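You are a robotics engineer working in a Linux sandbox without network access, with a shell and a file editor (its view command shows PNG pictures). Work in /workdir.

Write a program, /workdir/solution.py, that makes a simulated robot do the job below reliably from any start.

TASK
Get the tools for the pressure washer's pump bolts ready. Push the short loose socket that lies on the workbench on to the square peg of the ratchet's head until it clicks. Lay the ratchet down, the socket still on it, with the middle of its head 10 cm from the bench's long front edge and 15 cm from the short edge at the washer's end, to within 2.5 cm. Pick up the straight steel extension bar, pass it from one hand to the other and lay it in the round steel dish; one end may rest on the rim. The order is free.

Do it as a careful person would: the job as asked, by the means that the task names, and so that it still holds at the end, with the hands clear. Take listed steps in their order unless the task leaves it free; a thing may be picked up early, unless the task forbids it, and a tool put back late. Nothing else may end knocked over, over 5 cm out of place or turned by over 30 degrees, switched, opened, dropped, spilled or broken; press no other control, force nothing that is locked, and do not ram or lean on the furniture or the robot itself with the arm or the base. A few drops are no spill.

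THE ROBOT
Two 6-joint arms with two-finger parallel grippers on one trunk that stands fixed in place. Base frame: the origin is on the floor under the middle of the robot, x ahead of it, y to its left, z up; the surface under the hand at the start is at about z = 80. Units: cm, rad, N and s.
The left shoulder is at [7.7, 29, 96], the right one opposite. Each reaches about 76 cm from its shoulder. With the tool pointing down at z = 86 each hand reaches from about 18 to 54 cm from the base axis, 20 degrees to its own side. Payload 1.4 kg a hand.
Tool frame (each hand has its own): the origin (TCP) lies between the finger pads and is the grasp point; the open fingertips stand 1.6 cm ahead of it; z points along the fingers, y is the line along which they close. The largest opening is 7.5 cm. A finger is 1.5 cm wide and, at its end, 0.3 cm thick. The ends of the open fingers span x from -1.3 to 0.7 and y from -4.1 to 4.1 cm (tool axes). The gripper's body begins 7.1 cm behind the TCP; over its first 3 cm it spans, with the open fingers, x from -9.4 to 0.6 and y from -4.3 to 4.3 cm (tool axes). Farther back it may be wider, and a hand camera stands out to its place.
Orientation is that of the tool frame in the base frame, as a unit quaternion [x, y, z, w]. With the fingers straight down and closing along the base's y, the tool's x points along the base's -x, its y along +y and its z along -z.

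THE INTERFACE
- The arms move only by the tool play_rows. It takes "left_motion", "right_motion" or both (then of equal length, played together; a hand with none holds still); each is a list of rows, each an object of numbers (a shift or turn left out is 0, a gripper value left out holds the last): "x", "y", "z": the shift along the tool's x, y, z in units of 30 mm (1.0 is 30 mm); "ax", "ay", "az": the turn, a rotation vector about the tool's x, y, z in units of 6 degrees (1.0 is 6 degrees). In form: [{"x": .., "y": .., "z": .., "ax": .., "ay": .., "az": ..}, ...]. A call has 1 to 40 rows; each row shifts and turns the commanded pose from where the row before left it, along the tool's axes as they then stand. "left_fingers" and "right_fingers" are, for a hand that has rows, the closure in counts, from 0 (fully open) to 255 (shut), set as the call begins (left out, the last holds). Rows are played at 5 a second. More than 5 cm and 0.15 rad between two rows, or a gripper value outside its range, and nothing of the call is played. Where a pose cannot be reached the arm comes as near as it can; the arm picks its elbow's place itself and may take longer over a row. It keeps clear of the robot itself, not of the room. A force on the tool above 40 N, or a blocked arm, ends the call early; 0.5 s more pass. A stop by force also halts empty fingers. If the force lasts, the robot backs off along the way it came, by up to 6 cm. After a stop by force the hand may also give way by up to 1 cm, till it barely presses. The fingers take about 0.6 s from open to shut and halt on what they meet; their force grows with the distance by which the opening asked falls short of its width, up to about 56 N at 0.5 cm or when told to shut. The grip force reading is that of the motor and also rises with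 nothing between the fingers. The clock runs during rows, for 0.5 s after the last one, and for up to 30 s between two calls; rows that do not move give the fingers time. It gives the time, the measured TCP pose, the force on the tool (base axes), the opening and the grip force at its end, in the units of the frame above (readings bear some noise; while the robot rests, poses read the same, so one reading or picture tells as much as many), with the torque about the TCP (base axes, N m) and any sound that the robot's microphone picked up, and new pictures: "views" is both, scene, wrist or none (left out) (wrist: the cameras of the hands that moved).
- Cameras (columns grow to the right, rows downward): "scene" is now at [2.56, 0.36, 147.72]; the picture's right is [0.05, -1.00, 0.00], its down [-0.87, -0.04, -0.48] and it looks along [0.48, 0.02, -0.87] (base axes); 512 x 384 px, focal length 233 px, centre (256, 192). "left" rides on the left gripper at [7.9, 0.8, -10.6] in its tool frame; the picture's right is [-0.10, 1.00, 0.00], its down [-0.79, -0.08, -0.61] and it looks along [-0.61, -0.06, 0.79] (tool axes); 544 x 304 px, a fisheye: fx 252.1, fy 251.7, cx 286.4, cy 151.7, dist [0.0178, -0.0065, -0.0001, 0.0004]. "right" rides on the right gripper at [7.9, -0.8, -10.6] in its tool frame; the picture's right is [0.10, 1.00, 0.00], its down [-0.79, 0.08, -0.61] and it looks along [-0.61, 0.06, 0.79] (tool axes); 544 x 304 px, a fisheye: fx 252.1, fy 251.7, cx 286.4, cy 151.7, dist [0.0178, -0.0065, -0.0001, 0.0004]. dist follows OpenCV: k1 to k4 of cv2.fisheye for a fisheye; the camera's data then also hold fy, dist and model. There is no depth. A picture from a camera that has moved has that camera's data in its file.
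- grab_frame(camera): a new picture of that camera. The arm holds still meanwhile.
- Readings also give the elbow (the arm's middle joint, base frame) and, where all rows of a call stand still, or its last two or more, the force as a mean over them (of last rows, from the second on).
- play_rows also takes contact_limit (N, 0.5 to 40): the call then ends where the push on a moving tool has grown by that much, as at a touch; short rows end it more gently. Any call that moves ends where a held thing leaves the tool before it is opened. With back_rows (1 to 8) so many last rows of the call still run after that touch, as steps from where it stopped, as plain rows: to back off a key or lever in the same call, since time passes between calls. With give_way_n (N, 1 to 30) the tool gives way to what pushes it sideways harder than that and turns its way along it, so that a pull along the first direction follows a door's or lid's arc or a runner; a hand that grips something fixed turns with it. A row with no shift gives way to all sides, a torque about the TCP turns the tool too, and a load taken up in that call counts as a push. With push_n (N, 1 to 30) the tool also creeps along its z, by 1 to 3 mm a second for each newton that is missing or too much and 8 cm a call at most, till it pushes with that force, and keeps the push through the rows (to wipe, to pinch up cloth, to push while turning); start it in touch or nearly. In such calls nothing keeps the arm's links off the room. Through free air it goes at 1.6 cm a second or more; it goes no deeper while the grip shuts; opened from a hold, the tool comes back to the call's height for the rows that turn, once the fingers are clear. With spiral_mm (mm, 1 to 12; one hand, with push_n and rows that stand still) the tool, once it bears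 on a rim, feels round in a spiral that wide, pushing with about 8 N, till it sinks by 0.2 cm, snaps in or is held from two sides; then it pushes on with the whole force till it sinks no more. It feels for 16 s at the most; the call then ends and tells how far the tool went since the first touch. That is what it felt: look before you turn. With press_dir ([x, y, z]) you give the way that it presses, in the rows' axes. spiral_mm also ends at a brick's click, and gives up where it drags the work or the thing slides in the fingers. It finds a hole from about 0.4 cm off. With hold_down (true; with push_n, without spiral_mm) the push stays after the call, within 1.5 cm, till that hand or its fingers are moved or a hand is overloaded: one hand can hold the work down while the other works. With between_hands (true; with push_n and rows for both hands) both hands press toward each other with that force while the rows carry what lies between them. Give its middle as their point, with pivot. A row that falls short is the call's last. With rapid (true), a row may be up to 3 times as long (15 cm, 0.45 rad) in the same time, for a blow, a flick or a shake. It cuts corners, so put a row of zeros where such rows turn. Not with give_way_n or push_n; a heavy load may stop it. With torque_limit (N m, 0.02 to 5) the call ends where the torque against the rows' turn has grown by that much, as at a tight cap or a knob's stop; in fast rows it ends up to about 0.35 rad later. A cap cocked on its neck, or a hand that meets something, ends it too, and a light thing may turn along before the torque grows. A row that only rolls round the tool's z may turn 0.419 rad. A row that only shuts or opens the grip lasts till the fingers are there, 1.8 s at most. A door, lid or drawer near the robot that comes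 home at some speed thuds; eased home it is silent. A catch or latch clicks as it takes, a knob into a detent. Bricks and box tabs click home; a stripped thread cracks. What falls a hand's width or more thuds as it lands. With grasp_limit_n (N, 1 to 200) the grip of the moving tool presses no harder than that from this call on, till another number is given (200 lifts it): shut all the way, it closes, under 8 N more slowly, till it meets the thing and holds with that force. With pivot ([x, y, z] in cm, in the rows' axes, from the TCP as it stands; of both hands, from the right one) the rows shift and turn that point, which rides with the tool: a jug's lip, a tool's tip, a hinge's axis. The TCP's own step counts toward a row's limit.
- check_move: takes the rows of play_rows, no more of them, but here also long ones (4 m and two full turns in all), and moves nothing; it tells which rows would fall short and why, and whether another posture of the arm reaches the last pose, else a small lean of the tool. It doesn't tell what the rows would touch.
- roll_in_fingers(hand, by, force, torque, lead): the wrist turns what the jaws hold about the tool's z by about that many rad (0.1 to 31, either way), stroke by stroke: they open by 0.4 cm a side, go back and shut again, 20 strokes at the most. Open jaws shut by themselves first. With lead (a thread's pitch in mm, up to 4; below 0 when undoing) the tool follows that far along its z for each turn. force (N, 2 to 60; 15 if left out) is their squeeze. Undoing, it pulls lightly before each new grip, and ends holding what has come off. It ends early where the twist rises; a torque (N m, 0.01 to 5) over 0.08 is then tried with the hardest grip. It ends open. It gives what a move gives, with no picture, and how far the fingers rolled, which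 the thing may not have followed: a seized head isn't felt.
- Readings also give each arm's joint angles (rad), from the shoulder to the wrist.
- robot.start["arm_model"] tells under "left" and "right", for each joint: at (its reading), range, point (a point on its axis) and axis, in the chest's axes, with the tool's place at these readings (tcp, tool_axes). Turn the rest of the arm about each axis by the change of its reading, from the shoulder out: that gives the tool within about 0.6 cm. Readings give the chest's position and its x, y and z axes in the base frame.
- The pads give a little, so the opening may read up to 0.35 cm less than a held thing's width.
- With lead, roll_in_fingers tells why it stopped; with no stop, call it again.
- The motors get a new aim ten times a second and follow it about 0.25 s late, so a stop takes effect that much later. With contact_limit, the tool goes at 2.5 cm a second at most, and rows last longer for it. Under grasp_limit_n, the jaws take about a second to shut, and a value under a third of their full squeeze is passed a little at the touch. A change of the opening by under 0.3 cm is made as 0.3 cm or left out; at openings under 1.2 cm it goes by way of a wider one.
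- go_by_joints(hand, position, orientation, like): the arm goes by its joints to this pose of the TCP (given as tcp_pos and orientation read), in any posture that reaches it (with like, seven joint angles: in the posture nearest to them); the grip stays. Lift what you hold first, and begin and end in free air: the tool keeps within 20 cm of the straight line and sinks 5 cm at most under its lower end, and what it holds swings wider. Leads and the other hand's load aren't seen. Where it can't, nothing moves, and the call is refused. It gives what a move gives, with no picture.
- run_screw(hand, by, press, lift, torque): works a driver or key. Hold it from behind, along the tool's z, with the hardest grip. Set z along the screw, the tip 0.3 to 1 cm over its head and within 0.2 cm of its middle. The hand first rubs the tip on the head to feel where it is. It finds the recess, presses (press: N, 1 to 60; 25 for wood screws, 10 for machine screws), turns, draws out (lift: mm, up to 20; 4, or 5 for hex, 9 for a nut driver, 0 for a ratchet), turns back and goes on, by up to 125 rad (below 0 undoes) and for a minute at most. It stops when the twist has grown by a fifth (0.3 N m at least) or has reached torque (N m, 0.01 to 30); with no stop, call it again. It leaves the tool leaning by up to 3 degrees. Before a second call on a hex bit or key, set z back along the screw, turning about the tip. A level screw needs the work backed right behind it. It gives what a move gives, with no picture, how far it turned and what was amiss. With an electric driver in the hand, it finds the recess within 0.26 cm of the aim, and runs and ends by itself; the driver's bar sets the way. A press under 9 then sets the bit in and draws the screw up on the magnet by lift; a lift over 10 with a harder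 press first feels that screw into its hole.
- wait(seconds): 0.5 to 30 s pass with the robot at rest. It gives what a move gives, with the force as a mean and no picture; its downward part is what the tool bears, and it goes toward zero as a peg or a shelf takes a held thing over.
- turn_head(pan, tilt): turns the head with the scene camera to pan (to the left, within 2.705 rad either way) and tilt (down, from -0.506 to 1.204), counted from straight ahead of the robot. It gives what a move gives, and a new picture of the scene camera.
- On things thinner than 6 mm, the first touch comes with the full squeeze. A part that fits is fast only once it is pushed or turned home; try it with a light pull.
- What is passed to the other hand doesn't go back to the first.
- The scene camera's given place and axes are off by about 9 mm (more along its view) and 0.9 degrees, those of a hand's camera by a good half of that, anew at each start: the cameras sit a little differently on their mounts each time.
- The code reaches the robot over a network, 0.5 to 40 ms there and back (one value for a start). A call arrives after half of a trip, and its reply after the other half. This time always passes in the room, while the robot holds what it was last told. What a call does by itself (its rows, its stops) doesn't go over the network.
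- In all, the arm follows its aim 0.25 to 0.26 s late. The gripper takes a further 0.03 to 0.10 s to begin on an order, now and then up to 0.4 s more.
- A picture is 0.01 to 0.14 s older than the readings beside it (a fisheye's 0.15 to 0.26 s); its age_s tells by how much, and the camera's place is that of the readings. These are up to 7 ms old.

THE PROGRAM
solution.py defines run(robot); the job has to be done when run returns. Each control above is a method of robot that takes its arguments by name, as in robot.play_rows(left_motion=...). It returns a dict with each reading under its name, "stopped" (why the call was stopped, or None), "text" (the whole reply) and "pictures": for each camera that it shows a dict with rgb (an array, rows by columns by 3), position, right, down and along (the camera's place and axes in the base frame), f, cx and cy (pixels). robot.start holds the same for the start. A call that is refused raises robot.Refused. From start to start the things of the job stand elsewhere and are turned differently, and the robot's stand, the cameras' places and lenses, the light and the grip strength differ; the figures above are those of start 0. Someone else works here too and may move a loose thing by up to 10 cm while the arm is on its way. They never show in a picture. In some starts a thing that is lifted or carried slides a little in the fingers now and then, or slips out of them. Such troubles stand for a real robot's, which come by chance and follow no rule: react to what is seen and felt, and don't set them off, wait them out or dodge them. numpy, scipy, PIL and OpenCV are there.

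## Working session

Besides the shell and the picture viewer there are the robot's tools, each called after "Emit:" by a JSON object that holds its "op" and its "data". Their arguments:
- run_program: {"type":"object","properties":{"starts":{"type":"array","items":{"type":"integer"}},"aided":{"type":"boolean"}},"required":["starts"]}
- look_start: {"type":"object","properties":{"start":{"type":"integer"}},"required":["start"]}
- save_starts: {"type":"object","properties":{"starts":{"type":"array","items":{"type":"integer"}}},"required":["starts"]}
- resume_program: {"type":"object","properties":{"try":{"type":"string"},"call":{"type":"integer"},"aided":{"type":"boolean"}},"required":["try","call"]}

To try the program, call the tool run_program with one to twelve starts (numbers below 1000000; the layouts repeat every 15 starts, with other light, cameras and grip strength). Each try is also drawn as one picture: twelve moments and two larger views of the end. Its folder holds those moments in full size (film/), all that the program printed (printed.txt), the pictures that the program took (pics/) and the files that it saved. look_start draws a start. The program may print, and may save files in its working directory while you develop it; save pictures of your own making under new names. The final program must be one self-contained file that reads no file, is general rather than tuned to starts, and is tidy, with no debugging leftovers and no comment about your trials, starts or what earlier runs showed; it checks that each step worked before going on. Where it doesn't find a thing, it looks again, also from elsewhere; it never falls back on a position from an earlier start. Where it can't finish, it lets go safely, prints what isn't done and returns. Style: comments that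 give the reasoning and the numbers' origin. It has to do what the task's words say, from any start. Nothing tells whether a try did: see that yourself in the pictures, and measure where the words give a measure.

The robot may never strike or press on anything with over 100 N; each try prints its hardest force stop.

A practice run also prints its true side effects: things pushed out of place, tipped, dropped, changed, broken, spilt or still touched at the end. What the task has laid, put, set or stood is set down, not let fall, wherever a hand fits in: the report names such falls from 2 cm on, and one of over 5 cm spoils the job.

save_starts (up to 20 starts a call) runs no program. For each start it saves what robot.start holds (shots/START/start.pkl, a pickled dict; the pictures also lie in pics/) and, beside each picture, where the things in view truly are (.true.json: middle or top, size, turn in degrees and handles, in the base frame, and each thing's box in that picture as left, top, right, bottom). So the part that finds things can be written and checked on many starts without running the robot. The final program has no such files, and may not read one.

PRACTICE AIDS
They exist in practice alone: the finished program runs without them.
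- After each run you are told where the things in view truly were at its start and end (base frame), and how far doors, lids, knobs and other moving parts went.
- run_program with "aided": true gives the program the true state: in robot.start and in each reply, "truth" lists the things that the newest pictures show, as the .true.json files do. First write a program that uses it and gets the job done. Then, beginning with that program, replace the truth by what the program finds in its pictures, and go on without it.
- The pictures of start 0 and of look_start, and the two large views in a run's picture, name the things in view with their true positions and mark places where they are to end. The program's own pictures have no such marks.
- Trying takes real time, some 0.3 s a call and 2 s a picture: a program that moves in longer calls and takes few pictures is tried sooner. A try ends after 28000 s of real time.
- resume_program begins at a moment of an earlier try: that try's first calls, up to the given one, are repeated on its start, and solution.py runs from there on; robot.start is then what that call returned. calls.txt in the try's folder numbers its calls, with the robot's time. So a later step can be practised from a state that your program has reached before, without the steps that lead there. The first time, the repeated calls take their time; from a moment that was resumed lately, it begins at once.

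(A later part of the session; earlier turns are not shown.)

```bash
cd /workdir && ls && ls src dev && cat src/a_geometry.py src/b_survey.py
```

```text
dev
pics
runs
shots
solution.py
src
start0
dev:
__pycache__
build.sh
cam.py
exp.py
kin.py
lib.py
mont.py
off.py
offba.py
reg.py
sol.py
wrap.py

src:
a_geometry.py
b_survey.py
c_things.py
d_motion.py
import cv2
import numpy as np
from scipy.optimize import least_squares
from scipy.spatial.transform import Rotation

BENCH_Z = 80.0          # height of the bench top, from the robot's description
UP = np.array([0.0, 0.0, 1.0])
FINGERS_DOWN = np.diag([-1.0, 1.0, -1.0])
FULL_GAP = 7.5
HANDS = ("left", "right")
SIDE = {"left": 1.0, "right": -1.0}     # sign of y on each arm's own side


class Setback(Exception):
    """A step did not work out; whoever can try it another way catches this."""


# ---------------------------------------------------------------- geometry

def unit(v):
    v = np.asarray(v, float)
    return v / np.linalg.norm(v, axis=-1, keepdims=True)


def turn(vector):
    """Rotation matrix of a rotation vector (rad)."""
    angle = np.linalg.norm(vector)
    if angle < 1e-12:
        return np.eye(3)
    x, y, z = np.asarray(vector) / angle
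    k = np.array([[0, -z, y], [z, 0, -x], [-y, x, 0]])
    return np.eye(3) + np.sin(angle) * k + (1 - np.cos(angle)) * k @ k


def about(axis, degrees):
    return turn(unit(axis) * np.radians(degrees))


def turn_vector(matrix):
    return Rotation.from_matrix(matrix).as_rotvec()


def level(degrees):
    """Level unit vector, counted from the base's x toward its y."""
    return np.array([np.cos(np.radians(degrees)), np.sin(np.radians(degrees)), 0.0])


def heading(v):
    return np.degrees(np.arctan2(v[1], v[0]))


def angle_between(a, b):
    return np.degrees(np.arccos(np.clip(unit(a) @ unit(b), -1, 1)))


class Pose:
    """A place p and axes R (as columns)."""

    def __init__(self, p, R=np.eye(3)):
        self.p, self.R = np.array(p, float), np.array(R, float)

    def __matmul__(self, other):
        return Pose(self.p + self.R @ other.p, self.R @ other.R)

    def inverse(self):
        return Pose(-self.R.T @ self.p, self.R.T)

    def at(self, points):
        return self.p + np.asarray(points, float) @ self.R.T

    def local(self, points):
        return (np.asarray(points, float) - self.p) @ self.R

    def shifted(self, by):
        return Pose(self.p + by, self.R)

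    def nudged(self, step):
        """Shifted by step[:3] and turned about its own place by step[3:], in base axes."""
        return Pose(self.p + step[:3], turn(step[3:]) @ self.R)

    def step_to(self, other):
        return np.r_[other.p - self.p, turn_vector(other.R @ self.R.T)]


def axes_from(z, y):
    """Right-handed axes with this z, and y as near to the given one as can be."""
    z = unit(z)
    y = unit(y - z * (np.asarray(y) @ z))
    return np.column_stack([np.cross(y, z), y, z])


# ---------------------------------------------------------------- arms

class Arm:
    """Kinematics of one arm. The links stand at the read angles plus `offsets`, and the
    camera sits `mount` away from where it is told to be; Survey estimates both."""

    JOINTS = [0, 1, 3, 4, 5, 6]     # the third of the seven readings is a dummy

    def __init__(self, name, start):
        model = start["arm_model"][name]
        chest = Pose(start["chest position"], np.array(start["chest axes"]).T)
        self.name = name
        self.home = np.array(model["at"])[self.JOINTS]
        self.limits = np.array(model["range"])[self.JOINTS]
        self.points = chest.at(np.array(model["point"])[self.JOINTS])
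        self.axes = unit(np.array(model["axis"])[self.JOINTS] @ chest.R.T)
        tool_axes = Rotation.from_matrix(chest.R @ np.array(model["tool_axes"]).T).as_matrix()
        self.tool = Pose(chest.at(model["tcp"]), tool_axes)
        self.offsets = np.zeros(6)
        self.mount = np.zeros(6)
        self.take(start)
        self.aim = self.read        # the commanded pose, which the rows count from

    def take(self, reply):
        name = self.name
        self.q = np.array(reply[name + "_joint angles"])[self.JOINTS]
        self.read = Pose(reply[name + "_tcp_pos"],
                         Rotation.from_quat(reply[name + "_orientation"]).as_matrix())
        self.gap = reply[name + "_finger_gap"]
        self.force = np.array(reply[name + "_contact_force"])

    def chain(self, q):
        """Tool pose at these angles, and a point and the direction of each joint's axis."""
        carried, points, axes = Pose(np.zeros(3)), [], []
        for point, axis, angle in zip(self.points, self.axes, q - self.home):
            points.append(carried.at(point))
            axes.append(carried.R @ axis)
            R = turn(axis * angle)
            carried = carried @ Pose(point - R @ point, R)
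        return carried @ self.tool, np.array(points), np.array(axes)

    def correction(self, q):
        """The rigid motion that takes what is read at angles q to where it truly is."""
        return self.chain(q + self.offsets)[0] @ self.chain(q)[0].inverse()

    @property
    def pose(self):
        return self.correction(self.q) @ self.read

    def solve(self, pose, seed=None):
        """Angles to be read when the tool truly has this pose; None if out of reach."""
        q = (self.q if seed is None else seed).copy()
        low, high = self.limits[:, 0] + 0.02, self.limits[:, 1] - 0.02
        weights = np.array([1, 1, 1, 20, 20, 20])   # a turn counts as over a hand's length
        for _ in range(40):
            now, points, axes = self.chain(q + self.offsets)
            miss = now.step_to(pose) * weights
            if np.linalg.norm(miss) < 0.005:
                return q
            jac = np.vstack([np.cross(axes, now.p - points).T, axes.T]) * weights[:, None]
            step = np.linalg.solve(jac.T @ jac + 0.3 * np.eye(6), jac.T @ miss)
            q, before = np.clip(q + step / max(1, np.abs(step).max() / 0.4), low, high), q
            if np.abs(q - before).max() < 1e-5:
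                break
        return None

    def ease(self, pose):
        """How far (rad) the posture for this pose keeps from the joints' ends; -1 if out of reach."""
        q = self.solve(pose, self.home)
        if q is None:
            return -1.0
        room = np.minimum(q - self.limits[:, 0], self.limits[:, 1] - q)
        room[2] = (q[2] - 0.45) / 2     # the elbow: near straight, the arm is soft and inexact
        room[3] *= 2                    # the wrist's pitch works near its end in all downward poses
        return room.min()


# ---------------------------------------------------------------- pictures

def blur(image, sigma):
    return cv2.GaussianBlur(image.astype(np.float32), (0, 0), sigma)


def sample(image, pixels, border=0.0):
    """Bilinear values of a float image at pixels (..., 2)."""
    flat = np.asarray(pixels, np.float32).reshape(-1, 2)
    rows = -(-len(flat) // 1024)        # OpenCV's maps must stay under 32768 on a side
    grid = np.zeros((rows * 1024, 2), np.float32)
    grid[:len(flat)] = flat
    values = cv2.remap(image, grid.reshape(rows, 1024, 2), None, cv2.INTER_LINEAR,
                       borderValue=border)
    return values.reshape((-1,) + image.shape[2:])[:len(flat)].reshape(
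        np.shape(pixels)[:-1] + image.shape[2:])


class Grid:
    """A level raster over the bench; rows run along x, columns along y."""

    def __init__(self, x0, x1, y0, y1, cell):
        self.origin, self.cell = np.array([x0, y0], float), cell
        rows, columns = np.mgrid[:round((x1 - x0) / cell), :round((y1 - y0) / cell)]
        self.points = self.place(np.stack([rows, columns], -1))
        self.shape = rows.shape

    def place(self, cells):
        xy = self.origin + self.cell * np.asarray(cells, float)
        return np.concatenate([xy, np.full(xy.shape[:-1] + (1,), BENCH_Z)], -1)

    def pixels(self, points):
        return ((np.asarray(points)[..., :2] - self.origin) / self.cell)[..., ::-1]


# All that the hands can reach of the bench: finely for its grain, coarsely for searching.
FINE = Grid(18, 74, -48, 42, 0.1)
COARSE = Grid(14, 78, -52, 52, 0.2)


class View:
    """A picture with its lens, its given pose and the best estimate of its true pose."""

    def __init__(self, picture, arm=None):
        self.rgb, self.arm = picture["rgb"], arm
        self.focal = np.array([picture["f"], picture.get("fy", picture["f"])])
        self.centre = np.array([picture["cx"], picture["cy"]])
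        self.dist = picture.get("dist")
        axes = np.column_stack([picture["right"], picture["down"], picture["along"]])
        self.given = Pose(picture["position"], Rotation.from_matrix(axes).as_matrix())
        if arm:
            self.q, self.gap = arm.q, arm.gap
            self.seat = arm.read.inverse() @ self.given     # the camera in the tool frame, as given
        self.pose = self.expected()
        self.grey = np.log(self.rgb.astype(np.float32).mean(2) + 10)
        self.grains, self.softened = {}, {}
        self.tied = 0
        self.find_wood()

    def expected(self):
        if not self.arm:
            return self.given
        return self.arm.correction(self.q) @ self.given @ self.seat.inverse() @ self.mounted()

    def mounted(self):
        """The camera's true pose in the tool frame."""
        return self.seat.nudged(self.arm.mount)

    @property
    def tool(self):
        """Where the tool was, going by this picture."""
        return self.pose @ self.mounted().inverse()

    def bend(self, angle):
        return 1 + np.polyval(np.r_[self.dist[::-1], 0], angle * angle)

    def image_of(self, v):
        """Pixels of points given in the camera's own axes."""
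        if self.dist is None:
            return v[..., :2] / np.maximum(v[..., 2:], 1e-6) * self.focal + self.centre
        off = np.hypot(v[..., 0], v[..., 1]) + 1e-9
        angle = np.minimum(np.arctan2(off, v[..., 2]), 1.6)
        return v[..., :2] * (angle * self.bend(angle) / off)[..., None] * self.focal + self.centre

    def project(self, points):
        return self.image_of(self.pose.local(points))

    def soft(self, sigma):
        if sigma not in self.softened:
            self.softened[sigma] = blur(self.grey, sigma)
        return self.softened[sigma]

    def find_wood(self):
        """Wood is the warmest large surface. Its tint shifts with the light, so it is read from
        each picture; the floor lies 0.35 below it on this scale, steel and the fingers 0.55."""
        logs = np.log(blur(self.rgb, 0.8) + 4)
        warmth = 2 * logs[..., 0] - logs[..., 1] - logs[..., 2]
        ahead = sample(warmth, self.project(COARSE.points[100:220:3, 120:380:3]), np.nan)
        ahead = ahead[np.isfinite(ahead)]
        if len(ahead) < 50:
            ahead = warmth.ravel()
        self.tint = warmth - np.median(ahead[ahead > np.percentile(ahead, 85) - 0.25])
        self.wood = (self.tint > -0.22) & (logs[..., 0] > np.log(35))
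        # The share of each pixel that is not wood, from red less blue, scaled to be zero on any
        # grey (wood has e^0.42 times the red that grey has). It is linear, so edges stay put.
        # Steel that mirrors the bench counts as wood: only its upper faces show.
        ratio = np.median((logs[..., 0] - logs[..., 2])[self.wood]) if self.wood.any() else 0.4
        red = blur(self.rgb[..., 0] - np.exp(ratio - 0.42) * self.rgb[..., 2], 0.5)
        around = (blur(red * self.wood, 7) + 0.01 * red.max()) / (blur(self.wood, 7) + 0.02)
        self.steel = np.clip(1.25 - red / np.maximum(0.6 * around, 5), 0, 1).astype(np.float32)
        self.clear = np.ones_like(self.steel)

    def grain(self, coarse, bench):
        """The bench top as seen from straight above, band-passed to leave the grain without
        the shadows: (grain, where it is valid, the pose it was drawn with)."""
        if coarse in self.grains:
            drift = self.grains[coarse][2].step_to(self.pose)
            if np.linalg.norm(drift[:3]) + 25 * np.linalg.norm(drift[3:]) < 0.15:
                return self.grains[coarse]
        grid = COARSE if coarse else FINE
        v = self.pose.local(grid.points).astype(np.float32)
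        pixels = self.image_of(v).astype(np.float32)
        wood = cv2.morphologyEx(self.wood.astype(np.uint8), cv2.MORPH_CLOSE, np.ones((3, 3)))
        wood = cv2.erode(wood, np.ones((5, 5)), borderValue=0)
        footprint = (v * v).sum(-1) / self.focal[0] / (self.pose.p[2] - BENCH_Z)    # cm a pixel
        valid = (cv2.remap(wood, pixels, None, cv2.INTER_NEAREST) * bench.covers(grid.points, 1.2)
                 * (footprint < (2.8 * grid.cell if self.arm else 0.9))).astype(np.float32)
        smooth = blur(self.grey, 0.9 if coarse and self.arm else 0.5)
        grey = cv2.remap(smooth, pixels, None, cv2.INTER_LINEAR) * valid
        band = sum(sign * blur(grey, s) / (blur(valid, s) + 1e-3) for sign, s in ((1, 1), (-1, 4.5)))
        self.grains[coarse] = np.tanh(band * valid / 0.05), valid, self.pose
        return self.grains[coarse]


def match_patches(first, second, half, search, most):
    """Cells of `first` and the cells of `second` that show the same grain, by correlation."""
    size = 2 * half + 1
    usable = (cv2.blur(first[1], (size, size)) > 0.93) & (cv2.blur(second[1], (size, size)) > 0.6)
    cells = np.argwhere(usable[half:-half:half, half:-half:half]) * half + half
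    cells = cells[np.unique(np.linspace(0, len(cells) - 1, min(most, len(cells))).astype(int))]
    padded = cv2.copyMakeBorder(second[0], search, search, search, search, cv2.BORDER_CONSTANT)
    pairs = []
    for r, c in cells:
        score = cv2.matchTemplate(
            padded[r - half:r + half + 1 + 2 * search, c - half:c + half + 1 + 2 * search],
            first[0][r - half:r + half + 1, c - half:c + half + 1], cv2.TM_CCOEFF_NORMED)
        _, best, _, (j, i) = cv2.minMaxLoc(score)
        if best < 0.5 or not (0 < i < 2 * search and 0 < j < 2 * search):
            continue
        n = score[i - 1:i + 2, j - 1:j + 2]     # a paraboloid through the peak gives fractions
        skew = (n[0, 2] + n[2, 0] - n[0, 0] - n[2, 2]) / 4
        curve = np.array([[2 * best - n[0, 1] - n[2, 1], skew], [skew, 2 * best - n[1, 0] - n[1, 2]]])
        if np.linalg.det(curve) > 1e-7:
            part = np.linalg.solve(curve, [(n[2, 1] - n[0, 1]) / 2, (n[1, 2] - n[1, 0]) / 2])
            if np.abs(part).max() < 1:
                pairs.append([r, c, r + i - search + part[0], c + j - search + part[1]])
    pairs = np.array(pairs).reshape(-1, 4)
    if len(pairs) >= 8:
        _, agree = cv2.findHomography(pairs[:, :2].copy(), pairs[:, 2:].copy(), cv2.RANSAC, 1.5)
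        if agree is not None and agree.sum() >= max(8, 0.3 * len(pairs)):
            return pairs[agree.ravel() > 0]
    return pairs[:0]


class Bench:
    """The bench's front left corner (the washer's end) and the way its edges run."""

    def __init__(self, views):
        # Each edge is a step: in tint at the left (floor), in brightness at the front (the
        # bench's darker face and shelf). Edges lower down fall elsewhere in each view.
        def step(image_of, rows):
            total, seen = np.zeros(COARSE.shape), np.zeros(COARSE.shape)
            for view in views:
                flat = sample(image_of(view), view.project(COARSE.points), np.nan)
                wood = sample(view.wood.astype(np.float32), view.project(COARSE.points))
                kernel = np.r_[-np.ones(4), 0, np.ones(4)] / 4
                rise = cv2.filter2D(flat, -1, kernel[:, None] if rows else -kernel[None])
                inside = np.roll(wood, -4, 0) if rows else np.roll(wood, 4, 1)
                known = np.isfinite(rise) & (inside > 0.5)
                total[known] += np.clip(rise[known], -0.4, 0.4)
                seen += known
            return (total / (seen + 0.5)).astype(np.float32)

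        fronts, lefts = step(lambda v: v.grey, True), step(lambda v: v.tint, False)
        depths, widths = np.arange(15, 50, 0.1), np.arange(5, 48, 0.1)
        best = -np.inf
        for yaw in np.arange(-20, 20.1, 0.5):
            deep, wide = level(yaw), level(yaw + 90)
            lines = depths[:, None, None] * deep + np.arange(-35, 15, 0.5)[:, None] * wide
            front = sample(fronts, COARSE.pixels(lines)).mean(1)
            # The top's own edge is the hindmost of the strong steps.
            strong = np.flatnonzero((front > 0.5 * front.max()) & (front > np.roll(front, 1))
                                    & (front >= np.roll(front, -1)))
            depth = depths[strong[-1] if len(strong) else 0]
            lines = widths[:, None, None] * wide + (depth + np.arange(2, 30, 0.5))[:, None] * deep
            left = sample(lefts, COARSE.pixels(lines)).mean(1)
            if front.max() + left.max() > best:
                best = front.max() + left.max()
                self.clarity = min(front.max(), left.max())
                self.frame = Pose(depth * deep + widths[left.argmax()] * wide + BENCH_Z * UP,
                                  about(UP, yaw))

    def place(self, from_front, from_left, height=0.0):
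        return self.frame.at([from_front, -from_left, height])

    def covers(self, points, margin):
        inside = self.frame.local(points)
        return (inside[..., 0] > margin) & (inside[..., 1] < -margin)


class Survey:
    """Puts all pictures into one true frame, and so calibrates the arms.

    The readings are off by degrees, mostly through a fixed offset in each joint. Every picture
    shows the same flat, grained bench top, so matching the grain ties the cameras' poses to
    each other; the fingertips tie each camera to its tool. One least-squares fit gives the
    poses, the joints' offsets and the cameras' seats."""

    # Expected errors (cm, rad), from the robot's description: its "2 to 6 degrees" at the hand
    # come mostly from the wrist. SLACK is what offsets and seat leave unexplained in a picture.
    OFFSETS = np.radians([1.2, 0.8, 1.5, 2.5, 1.5, 2.5])
    MOUNT = np.array([0.4, 0.4, 0.4, 0.008, 0.008, 0.008])
    SCENE = np.array([0.9, 0.9, 0.9, 0.014, 0.014, 0.014])
    SLACK = np.array([0.09, 0.09, 0.09, 0.0035, 0.0035, 0.0035])
    TIP = np.array([0.52, FULL_GAP / 2 + 0.12, 1.55])   # a fingertip's corner nearest the camera

    def __init__(self, arms, scene):
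        self.arms, self.scene = list(arms.values()), scene
        self.views = [scene]
        self.ties = {}      # (view, view) -> the rays of both to the same spots, and their weight
        self.tips = []      # (view, pixels of its two fingertips)
        self.clear = {}     # arm -> pixels that its gripper leaves free: when open, when holding
        self.bench = Bench([scene])

    def tie(self, view, other, search):
        coarse = other is self.scene
        grid = COARSE if coarse else FINE
        first, second = view.grain(coarse, self.bench), other.grain(coarse, self.bench)
        pairs = match_patches(first, second, 14 if coarse else 16, round(search / grid.cell), 70)
        key = self.views.index(view), self.views.index(other)
        self.ties.pop(key, None)
        if len(pairs):
            # A match is good to about half a cell across the grain and a whole one along it.
            self.ties[key] = (first[2].local(grid.place(pairs[:, :2])),
                              second[2].local(grid.place(pairs[:, 2:])),
                              np.array([2.0, 1.0]) / grid.cell)
        return len(pairs)

    def tie_to_neighbours(self, view, count):
        valid = view.grain(False, self.bench)[1][::8, ::8]
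        others = [v for v in self.views[1:self.views.index(view)] if v.tied and False in v.grains]
        others.sort(key=lambda v: -(v.grains[False][1][::8, ::8] * valid).sum())
        view.tied += sum(self.tie(view, other, 0.6) for other in others[:count])

    def calibrate(self, views):
        """Takes in the first pictures, whose poses may be off by up to 5 cm on the bench."""
        self.views += views
        for arm in self.arms:
            own = [v for v in views if v.arm is arm]
            if own:
                self.tips.append((own[0], self.find_tips(own)))
                self.clear[arm] = self.find_gripper(own)
        for view in views:
            view.clear = self.clear[view.arm][0]
        for search in (5.0, 1.6):
            for view in views:
                view.tied = self.tie(view, self.scene, search)
            self.solve(6)
        for view in views:
            self.tie_to_neighbours(view, 4)
        self.solve(4)
        self.bench = Bench([v for v in self.views if v.tied or v is self.scene])

    def add(self, view):
        self.views.append(view)
        view.clear = self.clear[view.arm][int(view.gap < FULL_GAP - 0.2)]
        self.tie_to_neighbours(view, 3)
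        if view.tied < 40:
            view.tied += self.tie(view, self.scene, 1.6)
        self.solve(3)

    def find_tips(self, views):
        """The fingers stay put in the pictures while the bright bench moves behind them."""
        red = np.percentile([v.rgb[..., 0] for v in views], 75, axis=0).astype(np.float32)
        view, found = views[0], []
        for side in (1, -1):
            tip, root = view.image_of(view.seat.local(
                np.array([self.TIP, self.TIP + [-0.3, 0.6, -3.5]]) * [1, side, 1]))
            way = unit(tip - root)
            window = tip + np.stack(np.meshgrid(*[np.arange(-36, 36, 0.25)] * 2), -1)
            values, along = sample(red, window), (window - tip) @ way
            middle = (np.percentile(values[along < -15], 12) + np.median(values[along > 5])) / 2
            _, labels = cv2.connectedComponents((values < middle).astype(np.uint8))
            finger = labels == np.bincount(labels[(along < -18) & (labels > 0)], minlength=1).argmax()
            end = along[finger].max()
            spot = window[finger & (along > end - 3)].mean(0)
            found.append(spot + way * (end - (spot - tip) @ way))
        return np.array(found)

    def find_gripper(self, views):
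        """What is never lit wood, from the fingertips' row to the picture's foot, is the gripper."""
        tips = self.tips[-1][1]
        lit = [v.rgb[..., 0] > 0.55 * np.median(v.rgb[..., 0][v.wood]) for v in views]
        never = ~np.any([v.wood & bright for v, bright in zip(views, lit)], axis=0)
        rows, columns = np.indices(never.shape)
        back = rows - np.interp(columns, *tips[np.argsort(tips[:, 0])].T)
        aside = np.maximum(columns - tips[:, 0].max(), tips[:, 0].min() - columns)
        wedge = (back > -2) & (aside < 6 + back)        # the fingers flare by about 45 degrees
        corners = np.hypot(*(np.stack([columns, rows], -1) - views[0].centre).T).T > 255
        return [1 - cv2.dilate((hidden | corners).astype(np.float32), np.ones((7, 7)))
                for hidden in (wedge & never, wedge)]

    def solve(self, rounds):
        """Gauss-Newton over all views' poses and each arm's offsets and mount."""
        count = len(self.views)
        size = 6 * count + 12 * len(self.arms)
        own = {arm: 6 * count + 12 * k + np.arange(12) for k, arm in enumerate(self.arms)}
        for _ in range(rounds):
            normal, slope = np.zeros((size, size)), np.zeros(size)

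            def add(index, jac, miss):
                normal[np.ix_(index, index)] += jac.T @ jac
                slope[index] += jac.T @ miss

            for (i, j), tie in self.ties.items():
                add(np.r_[6 * i:6 * i + 6, 6 * j:6 * j + 6],
                    *self.tie_terms(self.views[i].pose, self.views[j].pose, *tie))
            add(np.arange(6), np.diag(1 / self.SCENE),
                self.scene.given.step_to(self.scene.pose) / self.SCENE)
            for i, view in enumerate(self.views[1:], 1):
                expected = view.expected()
                tool, points, axes = view.arm.chain(view.q + view.arm.offsets)
                by_joints = np.vstack([np.cross(axes, expected.p - points).T, axes.T])
                jac = np.hstack([np.eye(6), -by_joints, -np.kron(np.eye(2), tool.R)])
                miss = expected.step_to(view.pose) / self.SLACK
                trust = 1 / np.sqrt(1 + miss @ miss / 30) / self.SLACK      # a pressed arm bends
                add(np.r_[6 * i:6 * i + 6, own[view.arm]], jac * trust[:, None],
                    miss * self.SLACK * trust)
            for arm in self.arms:
                spread = np.r_[self.OFFSETS, self.MOUNT]
                add(own[arm], np.diag(1 / spread), np.r_[arm.offsets, arm.mount] / spread)
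            for view, pixels in self.tips:
                def miss_at(mount):
                    tips = view.seat.nudged(mount).local([self.TIP, self.TIP * [1, -1, 1]])
                    return (view.image_of(tips) - pixels).ravel() / 0.5     # half a pixel
                miss = miss_at(view.arm.mount)
                jac = [(miss_at(view.arm.mount + 1e-4 * e) - miss) / 1e-4 for e in np.eye(6)]
                add(own[view.arm][6:], np.array(jac).T, miss)
            step = -np.linalg.solve(normal, slope)
            for i, view in enumerate(self.views):
                view.pose = view.pose.nudged(step[6 * i:6 * i + 6])
            for arm in self.arms:
                arm.offsets = arm.offsets + step[own[arm][:6]]
                arm.mount = arm.mount + step[own[arm][6:]]

    @staticmethod
    def tie_terms(first, second, rays_first, rays_second, weight):
        """How far apart the tied rays meet the bench, and how that changes with the two poses."""
        spots, jacs = [], []
        for pose, rays in ((first, rays_first), (second, rays_second)):
            way = rays @ pose.R.T
            reach = way * (BENCH_Z - pose.p[2]) / way[:, 2:]
            shift = np.concatenate([np.tile(np.eye(2), (len(way), 1, 1)),
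                                    -(way[:, :2] / way[:, 2:])[..., None]], -1)
            spots.append((pose.p + reach)[:, :2])
            jacs.append(np.concatenate([shift, np.cross(reach[:, None], shift)], -1))
        miss = spots[0] - spots[1]
        jac = np.concatenate([jacs[0], -jacs[1]], -1)
        # Taken relative to the cameras' height, else shrinking the whole scene would pay.
        jac[..., [2, 8]] -= (miss / (first.p[2] + second.p[2] - 2 * BENCH_Z))[..., None]
        weight = weight / np.sqrt(1 + ((miss * weight) ** 2).sum(1, keepdims=True) / 2)
        return (jac * weight[..., None]).reshape(-1, 12), (miss * weight).ravel()
```

```bash
cd /workdir && cat src/c_things.py src/d_motion.py
```

```text
# ---------------------------------------------------------------- finding things

class Shape:
    """A thing's outline from above: half widths along its x axis (cm), seen at `height`."""

    def __init__(self, name, profile, height, turns=True):
        self.name, self.height, self.turns = name, height, turns
        along, half = np.array(profile, float).T
        outline = np.r_[np.c_[along, half], np.c_[along, -half][::-1]].astype(np.float32)
        self.radius = np.linalg.norm(outline, axis=1).max() + 0.8
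        step = 0.05 if self.radius < 3 else 0.1
        spots = np.stack(np.meshgrid(*[np.arange(-self.radius, self.radius, step)] * 2), -1)
        spots = spots.reshape(-1, 2)
        spots = spots[np.abs(spots[:, 1]) < half.max() + 0.7]
        depth = np.array([cv2.pointPolygonTest(outline, tuple(s), True) for s in spots])
        # Steel is expected in a band inside the outline, and wood in a band outside it.
        inner, outer = (depth > 0) & (depth < 0.9), (depth < 0) & (depth > -0.6)
        self.spots = np.c_[spots, np.zeros(len(spots))][inner | outer]
        self.weights = (inner / inner.sum() - outer / outer.sum())[inner | outer]

    def kernel(self, yaw, cell):
        middle = int(self.radius / cell) + 1
        cells = np.round(self.spots @ about(UP, yaw).T / cell).astype(int) + middle
        kernel = np.zeros((2 * middle + 1, 2 * middle + 1), np.float32)
        np.add.at(kernel, (cells[:, 0], cells[:, 1]), self.weights)
        return kernel


def disc(radius):
    return [(-radius * np.cos(a), radius * np.sin(a)) for a in np.linspace(0, np.pi, 25)]


# Sizes are those of 3/8 inch drive tools, as measured in calibrated pictures. The ratchet's x
# runs from the middle of its neck, which is about its balance point, toward the head; the bar's
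# from its middle toward the thick end.
SOCKET_LENGTH = 2.7
NECK_TO_PEG = 7.08
DISH_RADIUS, DISH_HEIGHT = 7.35, 4.2
SOCKET = Shape("socket", disc(0.88), SOCKET_LENGTH, turns=False)
DISH = Shape("dish", disc(DISH_RADIUS), DISH_HEIGHT, turns=False)
RATCHET = Shape("ratchet", [(-10.9, 0.55), (-8, 0.8), (-3.3, 0.8), (-2.2, 0.5), (3.7, 0.5),
                            (5.2, 1.5), (7.9, 1.5), (8.7, 0.9)], 1.45)
BAR = Shape("extension bar", [(-7.5, 0.5), (4, 0.5), (5.2, 0.7), (7.5, 0.7)], 0.95)


def steel_at(points, views, bench):
    """From +0.5 where the views show steel at these points to -0.5 for wood; 0 where nothing
    is known. Near views count for more."""
    total = weight = seen = 0.0
    for view in views:
        pixels = view.project(points)
        clear = sample(view.clear, pixels)
        share = clear / (((points - view.pose.p) ** 2).sum(-1) / 400) ** 2
        total = total + share * (sample(view.steel, pixels) - 0.5)
        weight, seen = weight + share, np.maximum(seen, clear)
    return (total / (weight + 1e-9) * seen * bench.covers(points, 0.3)).astype(np.float32)


def search(shape, views, bench, near=None, within=np.inf):
    """The best place for a shape on the bench: (pose, score), a perfect match scoring 1."""
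    steel = steel_at(COARSE.points + shape.height * UP, views, bench)
    allowed = bench.covers(COARSE.points, 0.0)
    if near is not None:
        allowed &= np.linalg.norm((COARSE.points - near)[..., :2], axis=-1) < within
    best, pose = -np.inf, None
    for yaw in range(0, 360, 3) if shape.turns else [0]:
        score = cv2.filter2D(steel, -1, shape.kernel(yaw, COARSE.cell), borderType=cv2.BORDER_CONSTANT)
        score[~allowed] = -1
        cell = np.unravel_index(score.argmax(), score.shape)
        if score[cell] > best:
            best, pose = score[cell], Pose(COARSE.place(cell), about(UP, yaw))
    return refine(shape, views, bench, pose)


def climb(score, steps, rounds):
    """Pattern search from zero for the numbers with the highest score."""
    x, steps = np.zeros(len(steps)), np.array(steps, float)
    best = score(x)
    for _ in range(rounds):
        for _ in range(12):
            before = best
            for move in np.diag(steps)[steps > 0]:
                for trial in (x + move, x - move):
                    value = score(trial)
                    if value > best:
                        x, best = trial, value
                        break
            if best == before:
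                break
        steps /= 2
    return x, best


def refine(shape, views, bench, pose):
    reach = shape.radius + 2
    grid = Grid(pose.p[0] - reach, pose.p[0] + reach, pose.p[1] - reach, pose.p[1] + reach, 0.07)
    steel = blur(steel_at(grid.points + shape.height * UP, views, bench), 1.0)

    def moved(x):
        return pose @ Pose([x[0], x[1], 0], about(UP, x[2]))

    x, score = climb(lambda x: sample(steel, grid.pixels(moved(x).at(shape.spots))) @ shape.weights,
                     [0.3, 0.3, 2.0 * shape.turns], 5)
    return moved(x), score


class Head:
    """The ratchet's head in its own axes: from the peg's foot, x away from the handle and z up
    the peg. Its chrome shows any shade, but the two screws are always dark and its edges stay."""

    PEG_HALF, PEG_TOP = 0.46, 1.22
    RING = 0.87
    SCREWS = np.array([[-1.88, 0.61, 0], [-1.88, -0.61, 0]])
    OUTLINE = [(-3.0, 0.6), (-1.8, 1.45), (0.8, 1.45), (1.6, 0.8)]
    OUTLINE_Z = -0.15
    HEIGHT = 2.0            # of the peg's foot above the bench
    ROLL = 23.0             # it rests on its reversing lever and one edge of its back

    def __init__(self):
        half, top = self.PEG_HALF, self.PEG_TOP
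        corners = [(half, half), (-half, half), (-half, -half), (half, -half)]
        lines = [((*a, top), (*b, top), 8) for a, b in zip(corners, corners[1:] + corners[:1])]
        lines += [((*a, 0.25), (*a, top), 6) for a in corners]
        ring = [(*(self.RING * level(a))[:2], 0) for a in range(0, 361, 15)]
        lines += [(a, b, 1) for a, b in zip(ring, ring[1:])]
        rim = [(x, y, self.OUTLINE_Z) for x, y in self.OUTLINE]
        rim += [(x, -y, z) for x, y, z in rim[::-1]]
        lines += [(a, b, 4) for a, b in zip(rim, rim[1:])]
        self.edges = np.concatenate([np.linspace(a, b, 2 * n + 1)[1::2] for a, b, n in lines])
        self.ways = np.concatenate([np.tile(unit(np.subtract(b, a)), (n, 1)) for a, b, n in lines])
        circle = np.array([level(a) for a in range(0, 360, 45)])
        self.dots = self.SCREWS[:, None] + 0.07 * circle
        self.halos = self.SCREWS[:, None] + 0.33 * circle

    def resting(self, ratchet, roll):
        """Where the head is if the ratchet lies on the bench at this pose."""
        return ratchet @ Pose([NECK_TO_PEG, -0.5 * np.sin(np.radians(roll)), self.HEIGHT],
                              about([1, 0, 0], roll))

    def score(self, pose, views, sigma):
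        total = 0.0
        for view in views:
            grey = view.soft(sigma)
            pixels = view.project(pose.at(np.r_[self.edges, self.edges + 0.1 * self.ways]))
            here, way = pixels[:len(self.edges)], unit(pixels[len(self.edges):] - pixels[:len(self.edges)])
            across = (0.7 + 0.5 * sigma) * way[:, ::-1] * [1, -1]
            sides = sample(grey, np.array([here + across, here - across]))
            edges = np.tanh(np.abs(sides[0] - sides[1]) / 0.35) * sample(view.clear, here)
            pixels = view.project(pose.at(np.array([self.halos, self.dots])))
            halos, dots = sample(grey, pixels)
            darkness = np.sort(halos, 1)[:, :5].mean(1) - dots.mean(1)
            screws = np.tanh(darkness / 0.6) * sample(view.clear, pixels[1, :, 0])
            total += edges.mean() + screws.mean()
        return total / len(views)

    def fit(self, pose, views, free):
        """The pose near this one that suits the views; `free` are first steps for shifts along
        the ratchet's x, level y and the vertical (cm) and for roll and yaw (degrees)."""
        along = pose.R[:, 0]
        across = unit(np.cross(UP, along))

        def moved(x):
            return Pose(pose.p + x[0] * along + x[1] * across + x[2] * UP,
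                        about(UP, x[4]) @ about(along, x[3]) @ pose.R)

        offsets = np.arange(-0.6, 0.61, 0.1)
        start = max((np.array([a, b, 0, 0, 0]) for a in offsets for b in offsets),
                    key=lambda x: self.score(moved(x), views, 1.2))
        start += climb(lambda x: self.score(moved(start + x), views, 1.2), free, 2)[0]
        x, score = climb(lambda x: self.score(moved(start + x), views, 0.7), np.array(free) / 2, 4)
        return moved(start + x), score


HEAD = Head()


# ---------------------------------------------------------------- moving

class Body:
    """The robot's controls, in true poses."""

    def __init__(self, robot):
        self.robot = robot
        self.arms = {hand: Arm(hand, robot.start) for hand in HANDS}
        self.reply = robot.start
        self.survey = None

    def take(self, reply):
        self.reply = reply
        for arm in self.arms.values():
            arm.take(reply)
        return reply

    def route(self, hand, goals, pace):
        """Commanded poses along straight lines through the goals, `pace` cm (or a twentieth of
        that in rad) apart, slowing at the end so that the soft arm does not overshoot."""
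        arm = self.arms[hand]
        q, poses = arm.q, []
        start = arm.correction(q) @ arm.aim
        for goal in goals:
            step = start.step_to(goal)
            span = max(np.linalg.norm(step[:3]), 20 * np.linalg.norm(step[3:]))
            shares = np.linspace(0, 1, int(span / pace) + 2)[1:]
            if goal is goals[-1] and span > pace / 2:
                shares = np.r_[shares[:-1], 1 - shares[0] * np.array([0.45, 0.12, 0])]
            for share in shares:
                pose = start.nudged(share * step)
                q = arm.solve(pose, q)
                if q is None:
                    raise Setback(f"the {hand} hand cannot reach {pose.p.round(1)}")
                poses.append(arm.correction(q).inverse() @ pose)
            start = goal
        return poses

    def play(self, routes, **options):
        """Plays commanded poses of one or both hands. True if nothing stopped them."""
        length = max(len(poses) for poses in routes.values())
        for first in range(0, length, 40):
            rows = {}
            for hand, poses in routes.items():
                arm, rows[hand + "_motion"] = self.arms[hand], []
                for k in range(first, min(first + 40, length)):
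                    goal = poses[min(k, len(poses) - 1)]
                    step = arm.aim.inverse() @ goal
                    numbers = np.r_[step.p / 3, np.degrees(turn_vector(step.R)) / 6]
                    rows[hand + "_motion"].append(
                        dict(zip(("x", "y", "z", "ax", "ay", "az"), numbers.tolist())))
                    arm.aim = goal
            reply = self.take(self.robot.play_rows(**rows, **options))
            stopped = reply["stopped"]
            for hand in routes:
                # After a stop, or a pose out of reach, the rows count from where the tool is.
                if stopped or f"{hand} hand out of reach" in reply["text"]:
                    self.arms[hand].aim = self.arms[hand].read
            if stopped:
                return False
        return True

    def move(self, hand, *goals, pace=2.5, **options):
        return self.play({hand: self.route(hand, goals, pace)}, **options)

    def rest(self, hand, rows=2, **options):
        return self.play({hand: [self.arms[hand].aim] * rows}, **options)

    def settle(self, hand, goal, tolerance=0.1, tries=6):
        """Friction leaves the tool millimetres off its command, so the miss is added to it."""
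        arm = self.arms[hand]
        for _ in range(tries):
            miss = arm.pose.step_to(goal)
            if np.linalg.norm(miss[:3]) < tolerance and np.linalg.norm(miss[3:]) < 0.015:
                break
            self.play({hand: [arm.aim.nudged(0.8 * miss)]})
        return np.linalg.norm(arm.pose.p - goal.p)

    def fingers(self, hand, gap, rows=3, **options):
        counts = int(round(255 * (1 - gap / FULL_GAP)))
        self.rest(hand, rows, **{hand + "_fingers": counts}, **options)

    def photograph(self, hand):
        """A picture is up to 0.26 s old, so the arm rests before it is taken."""
        self.rest(hand, 1, views="wrist")
        return View(self.reply["pictures"][hand], self.arms[hand])

    def look(self, hand):
        view = self.photograph(hand)
        self.survey.add(view)
        return view

    def parking(self, hand):
        """Out to the side, where the arm hides nothing from the head's camera."""
        return Pose([24, 40 * SIDE[hand], 100], FINGERS_DOWN)

    def lean(self, hand, yaw=0.0, pitch=0.0, roll=0.0):
        """Tool axes: turned inward by yaw, then leant so that the fingers point ahead by pitch
        and toward the other arm by roll (degrees)."""
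        side = SIDE[hand]
        return (about([1, 0, 0], -side * roll) @ about([0, 1, 0], -pitch)
                @ about(UP, -side * yaw) @ FINGERS_DOWN)

    # TCP behind the bench's front edge, to the arm's own side, above the bench; yaw, pitch, roll.
    # They vary every joint, look at the bench's near half and keep 15 cm short of the washer.
    CALIBRATION = [(2, 14, 17, 0, -8, 0), (8, 6, 12, -25, 12, 15), (6, 0, 18, 30, 10, 20),
                   (10, 8, 11, 85, 25, 0), (2, -6, 12, 60, -5, 25), (0, 18, 10, 70, 0, -8)]

    def calibrate(self):
        self.play({hand: self.route(hand, [self.parking(hand)], 3.0) for hand in HANDS})
        scene = View(self.take(self.robot.turn_head(pan=0.0, tilt=1.0))["pictures"]["scene"])
        self.survey = Survey(self.arms, scene)
        front = self.survey.bench.place(0, 27)[0]
        views = []
        for hand in HANDS:
            for depth, out, height, *lean in self.CALIBRATION:
                pose = Pose([front + depth, SIDE[hand] * out, BENCH_Z + height], self.lean(hand, *lean))
                for _ in range(12):     # draw it toward the shoulder till it is within easy reach
                    if self.arms[hand].ease(pose) > 0.15:
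                        self.move(hand, pose, pace=3.0)
                        views.append(self.photograph(hand))
                        break
                    pose = pose.shifted(1.5 * unit((self.arms[hand].points[0] - pose.p) * [1, 1, 0]))
            self.move(hand, self.parking(hand), pace=3.0)
        self.survey.calibrate(views)
```

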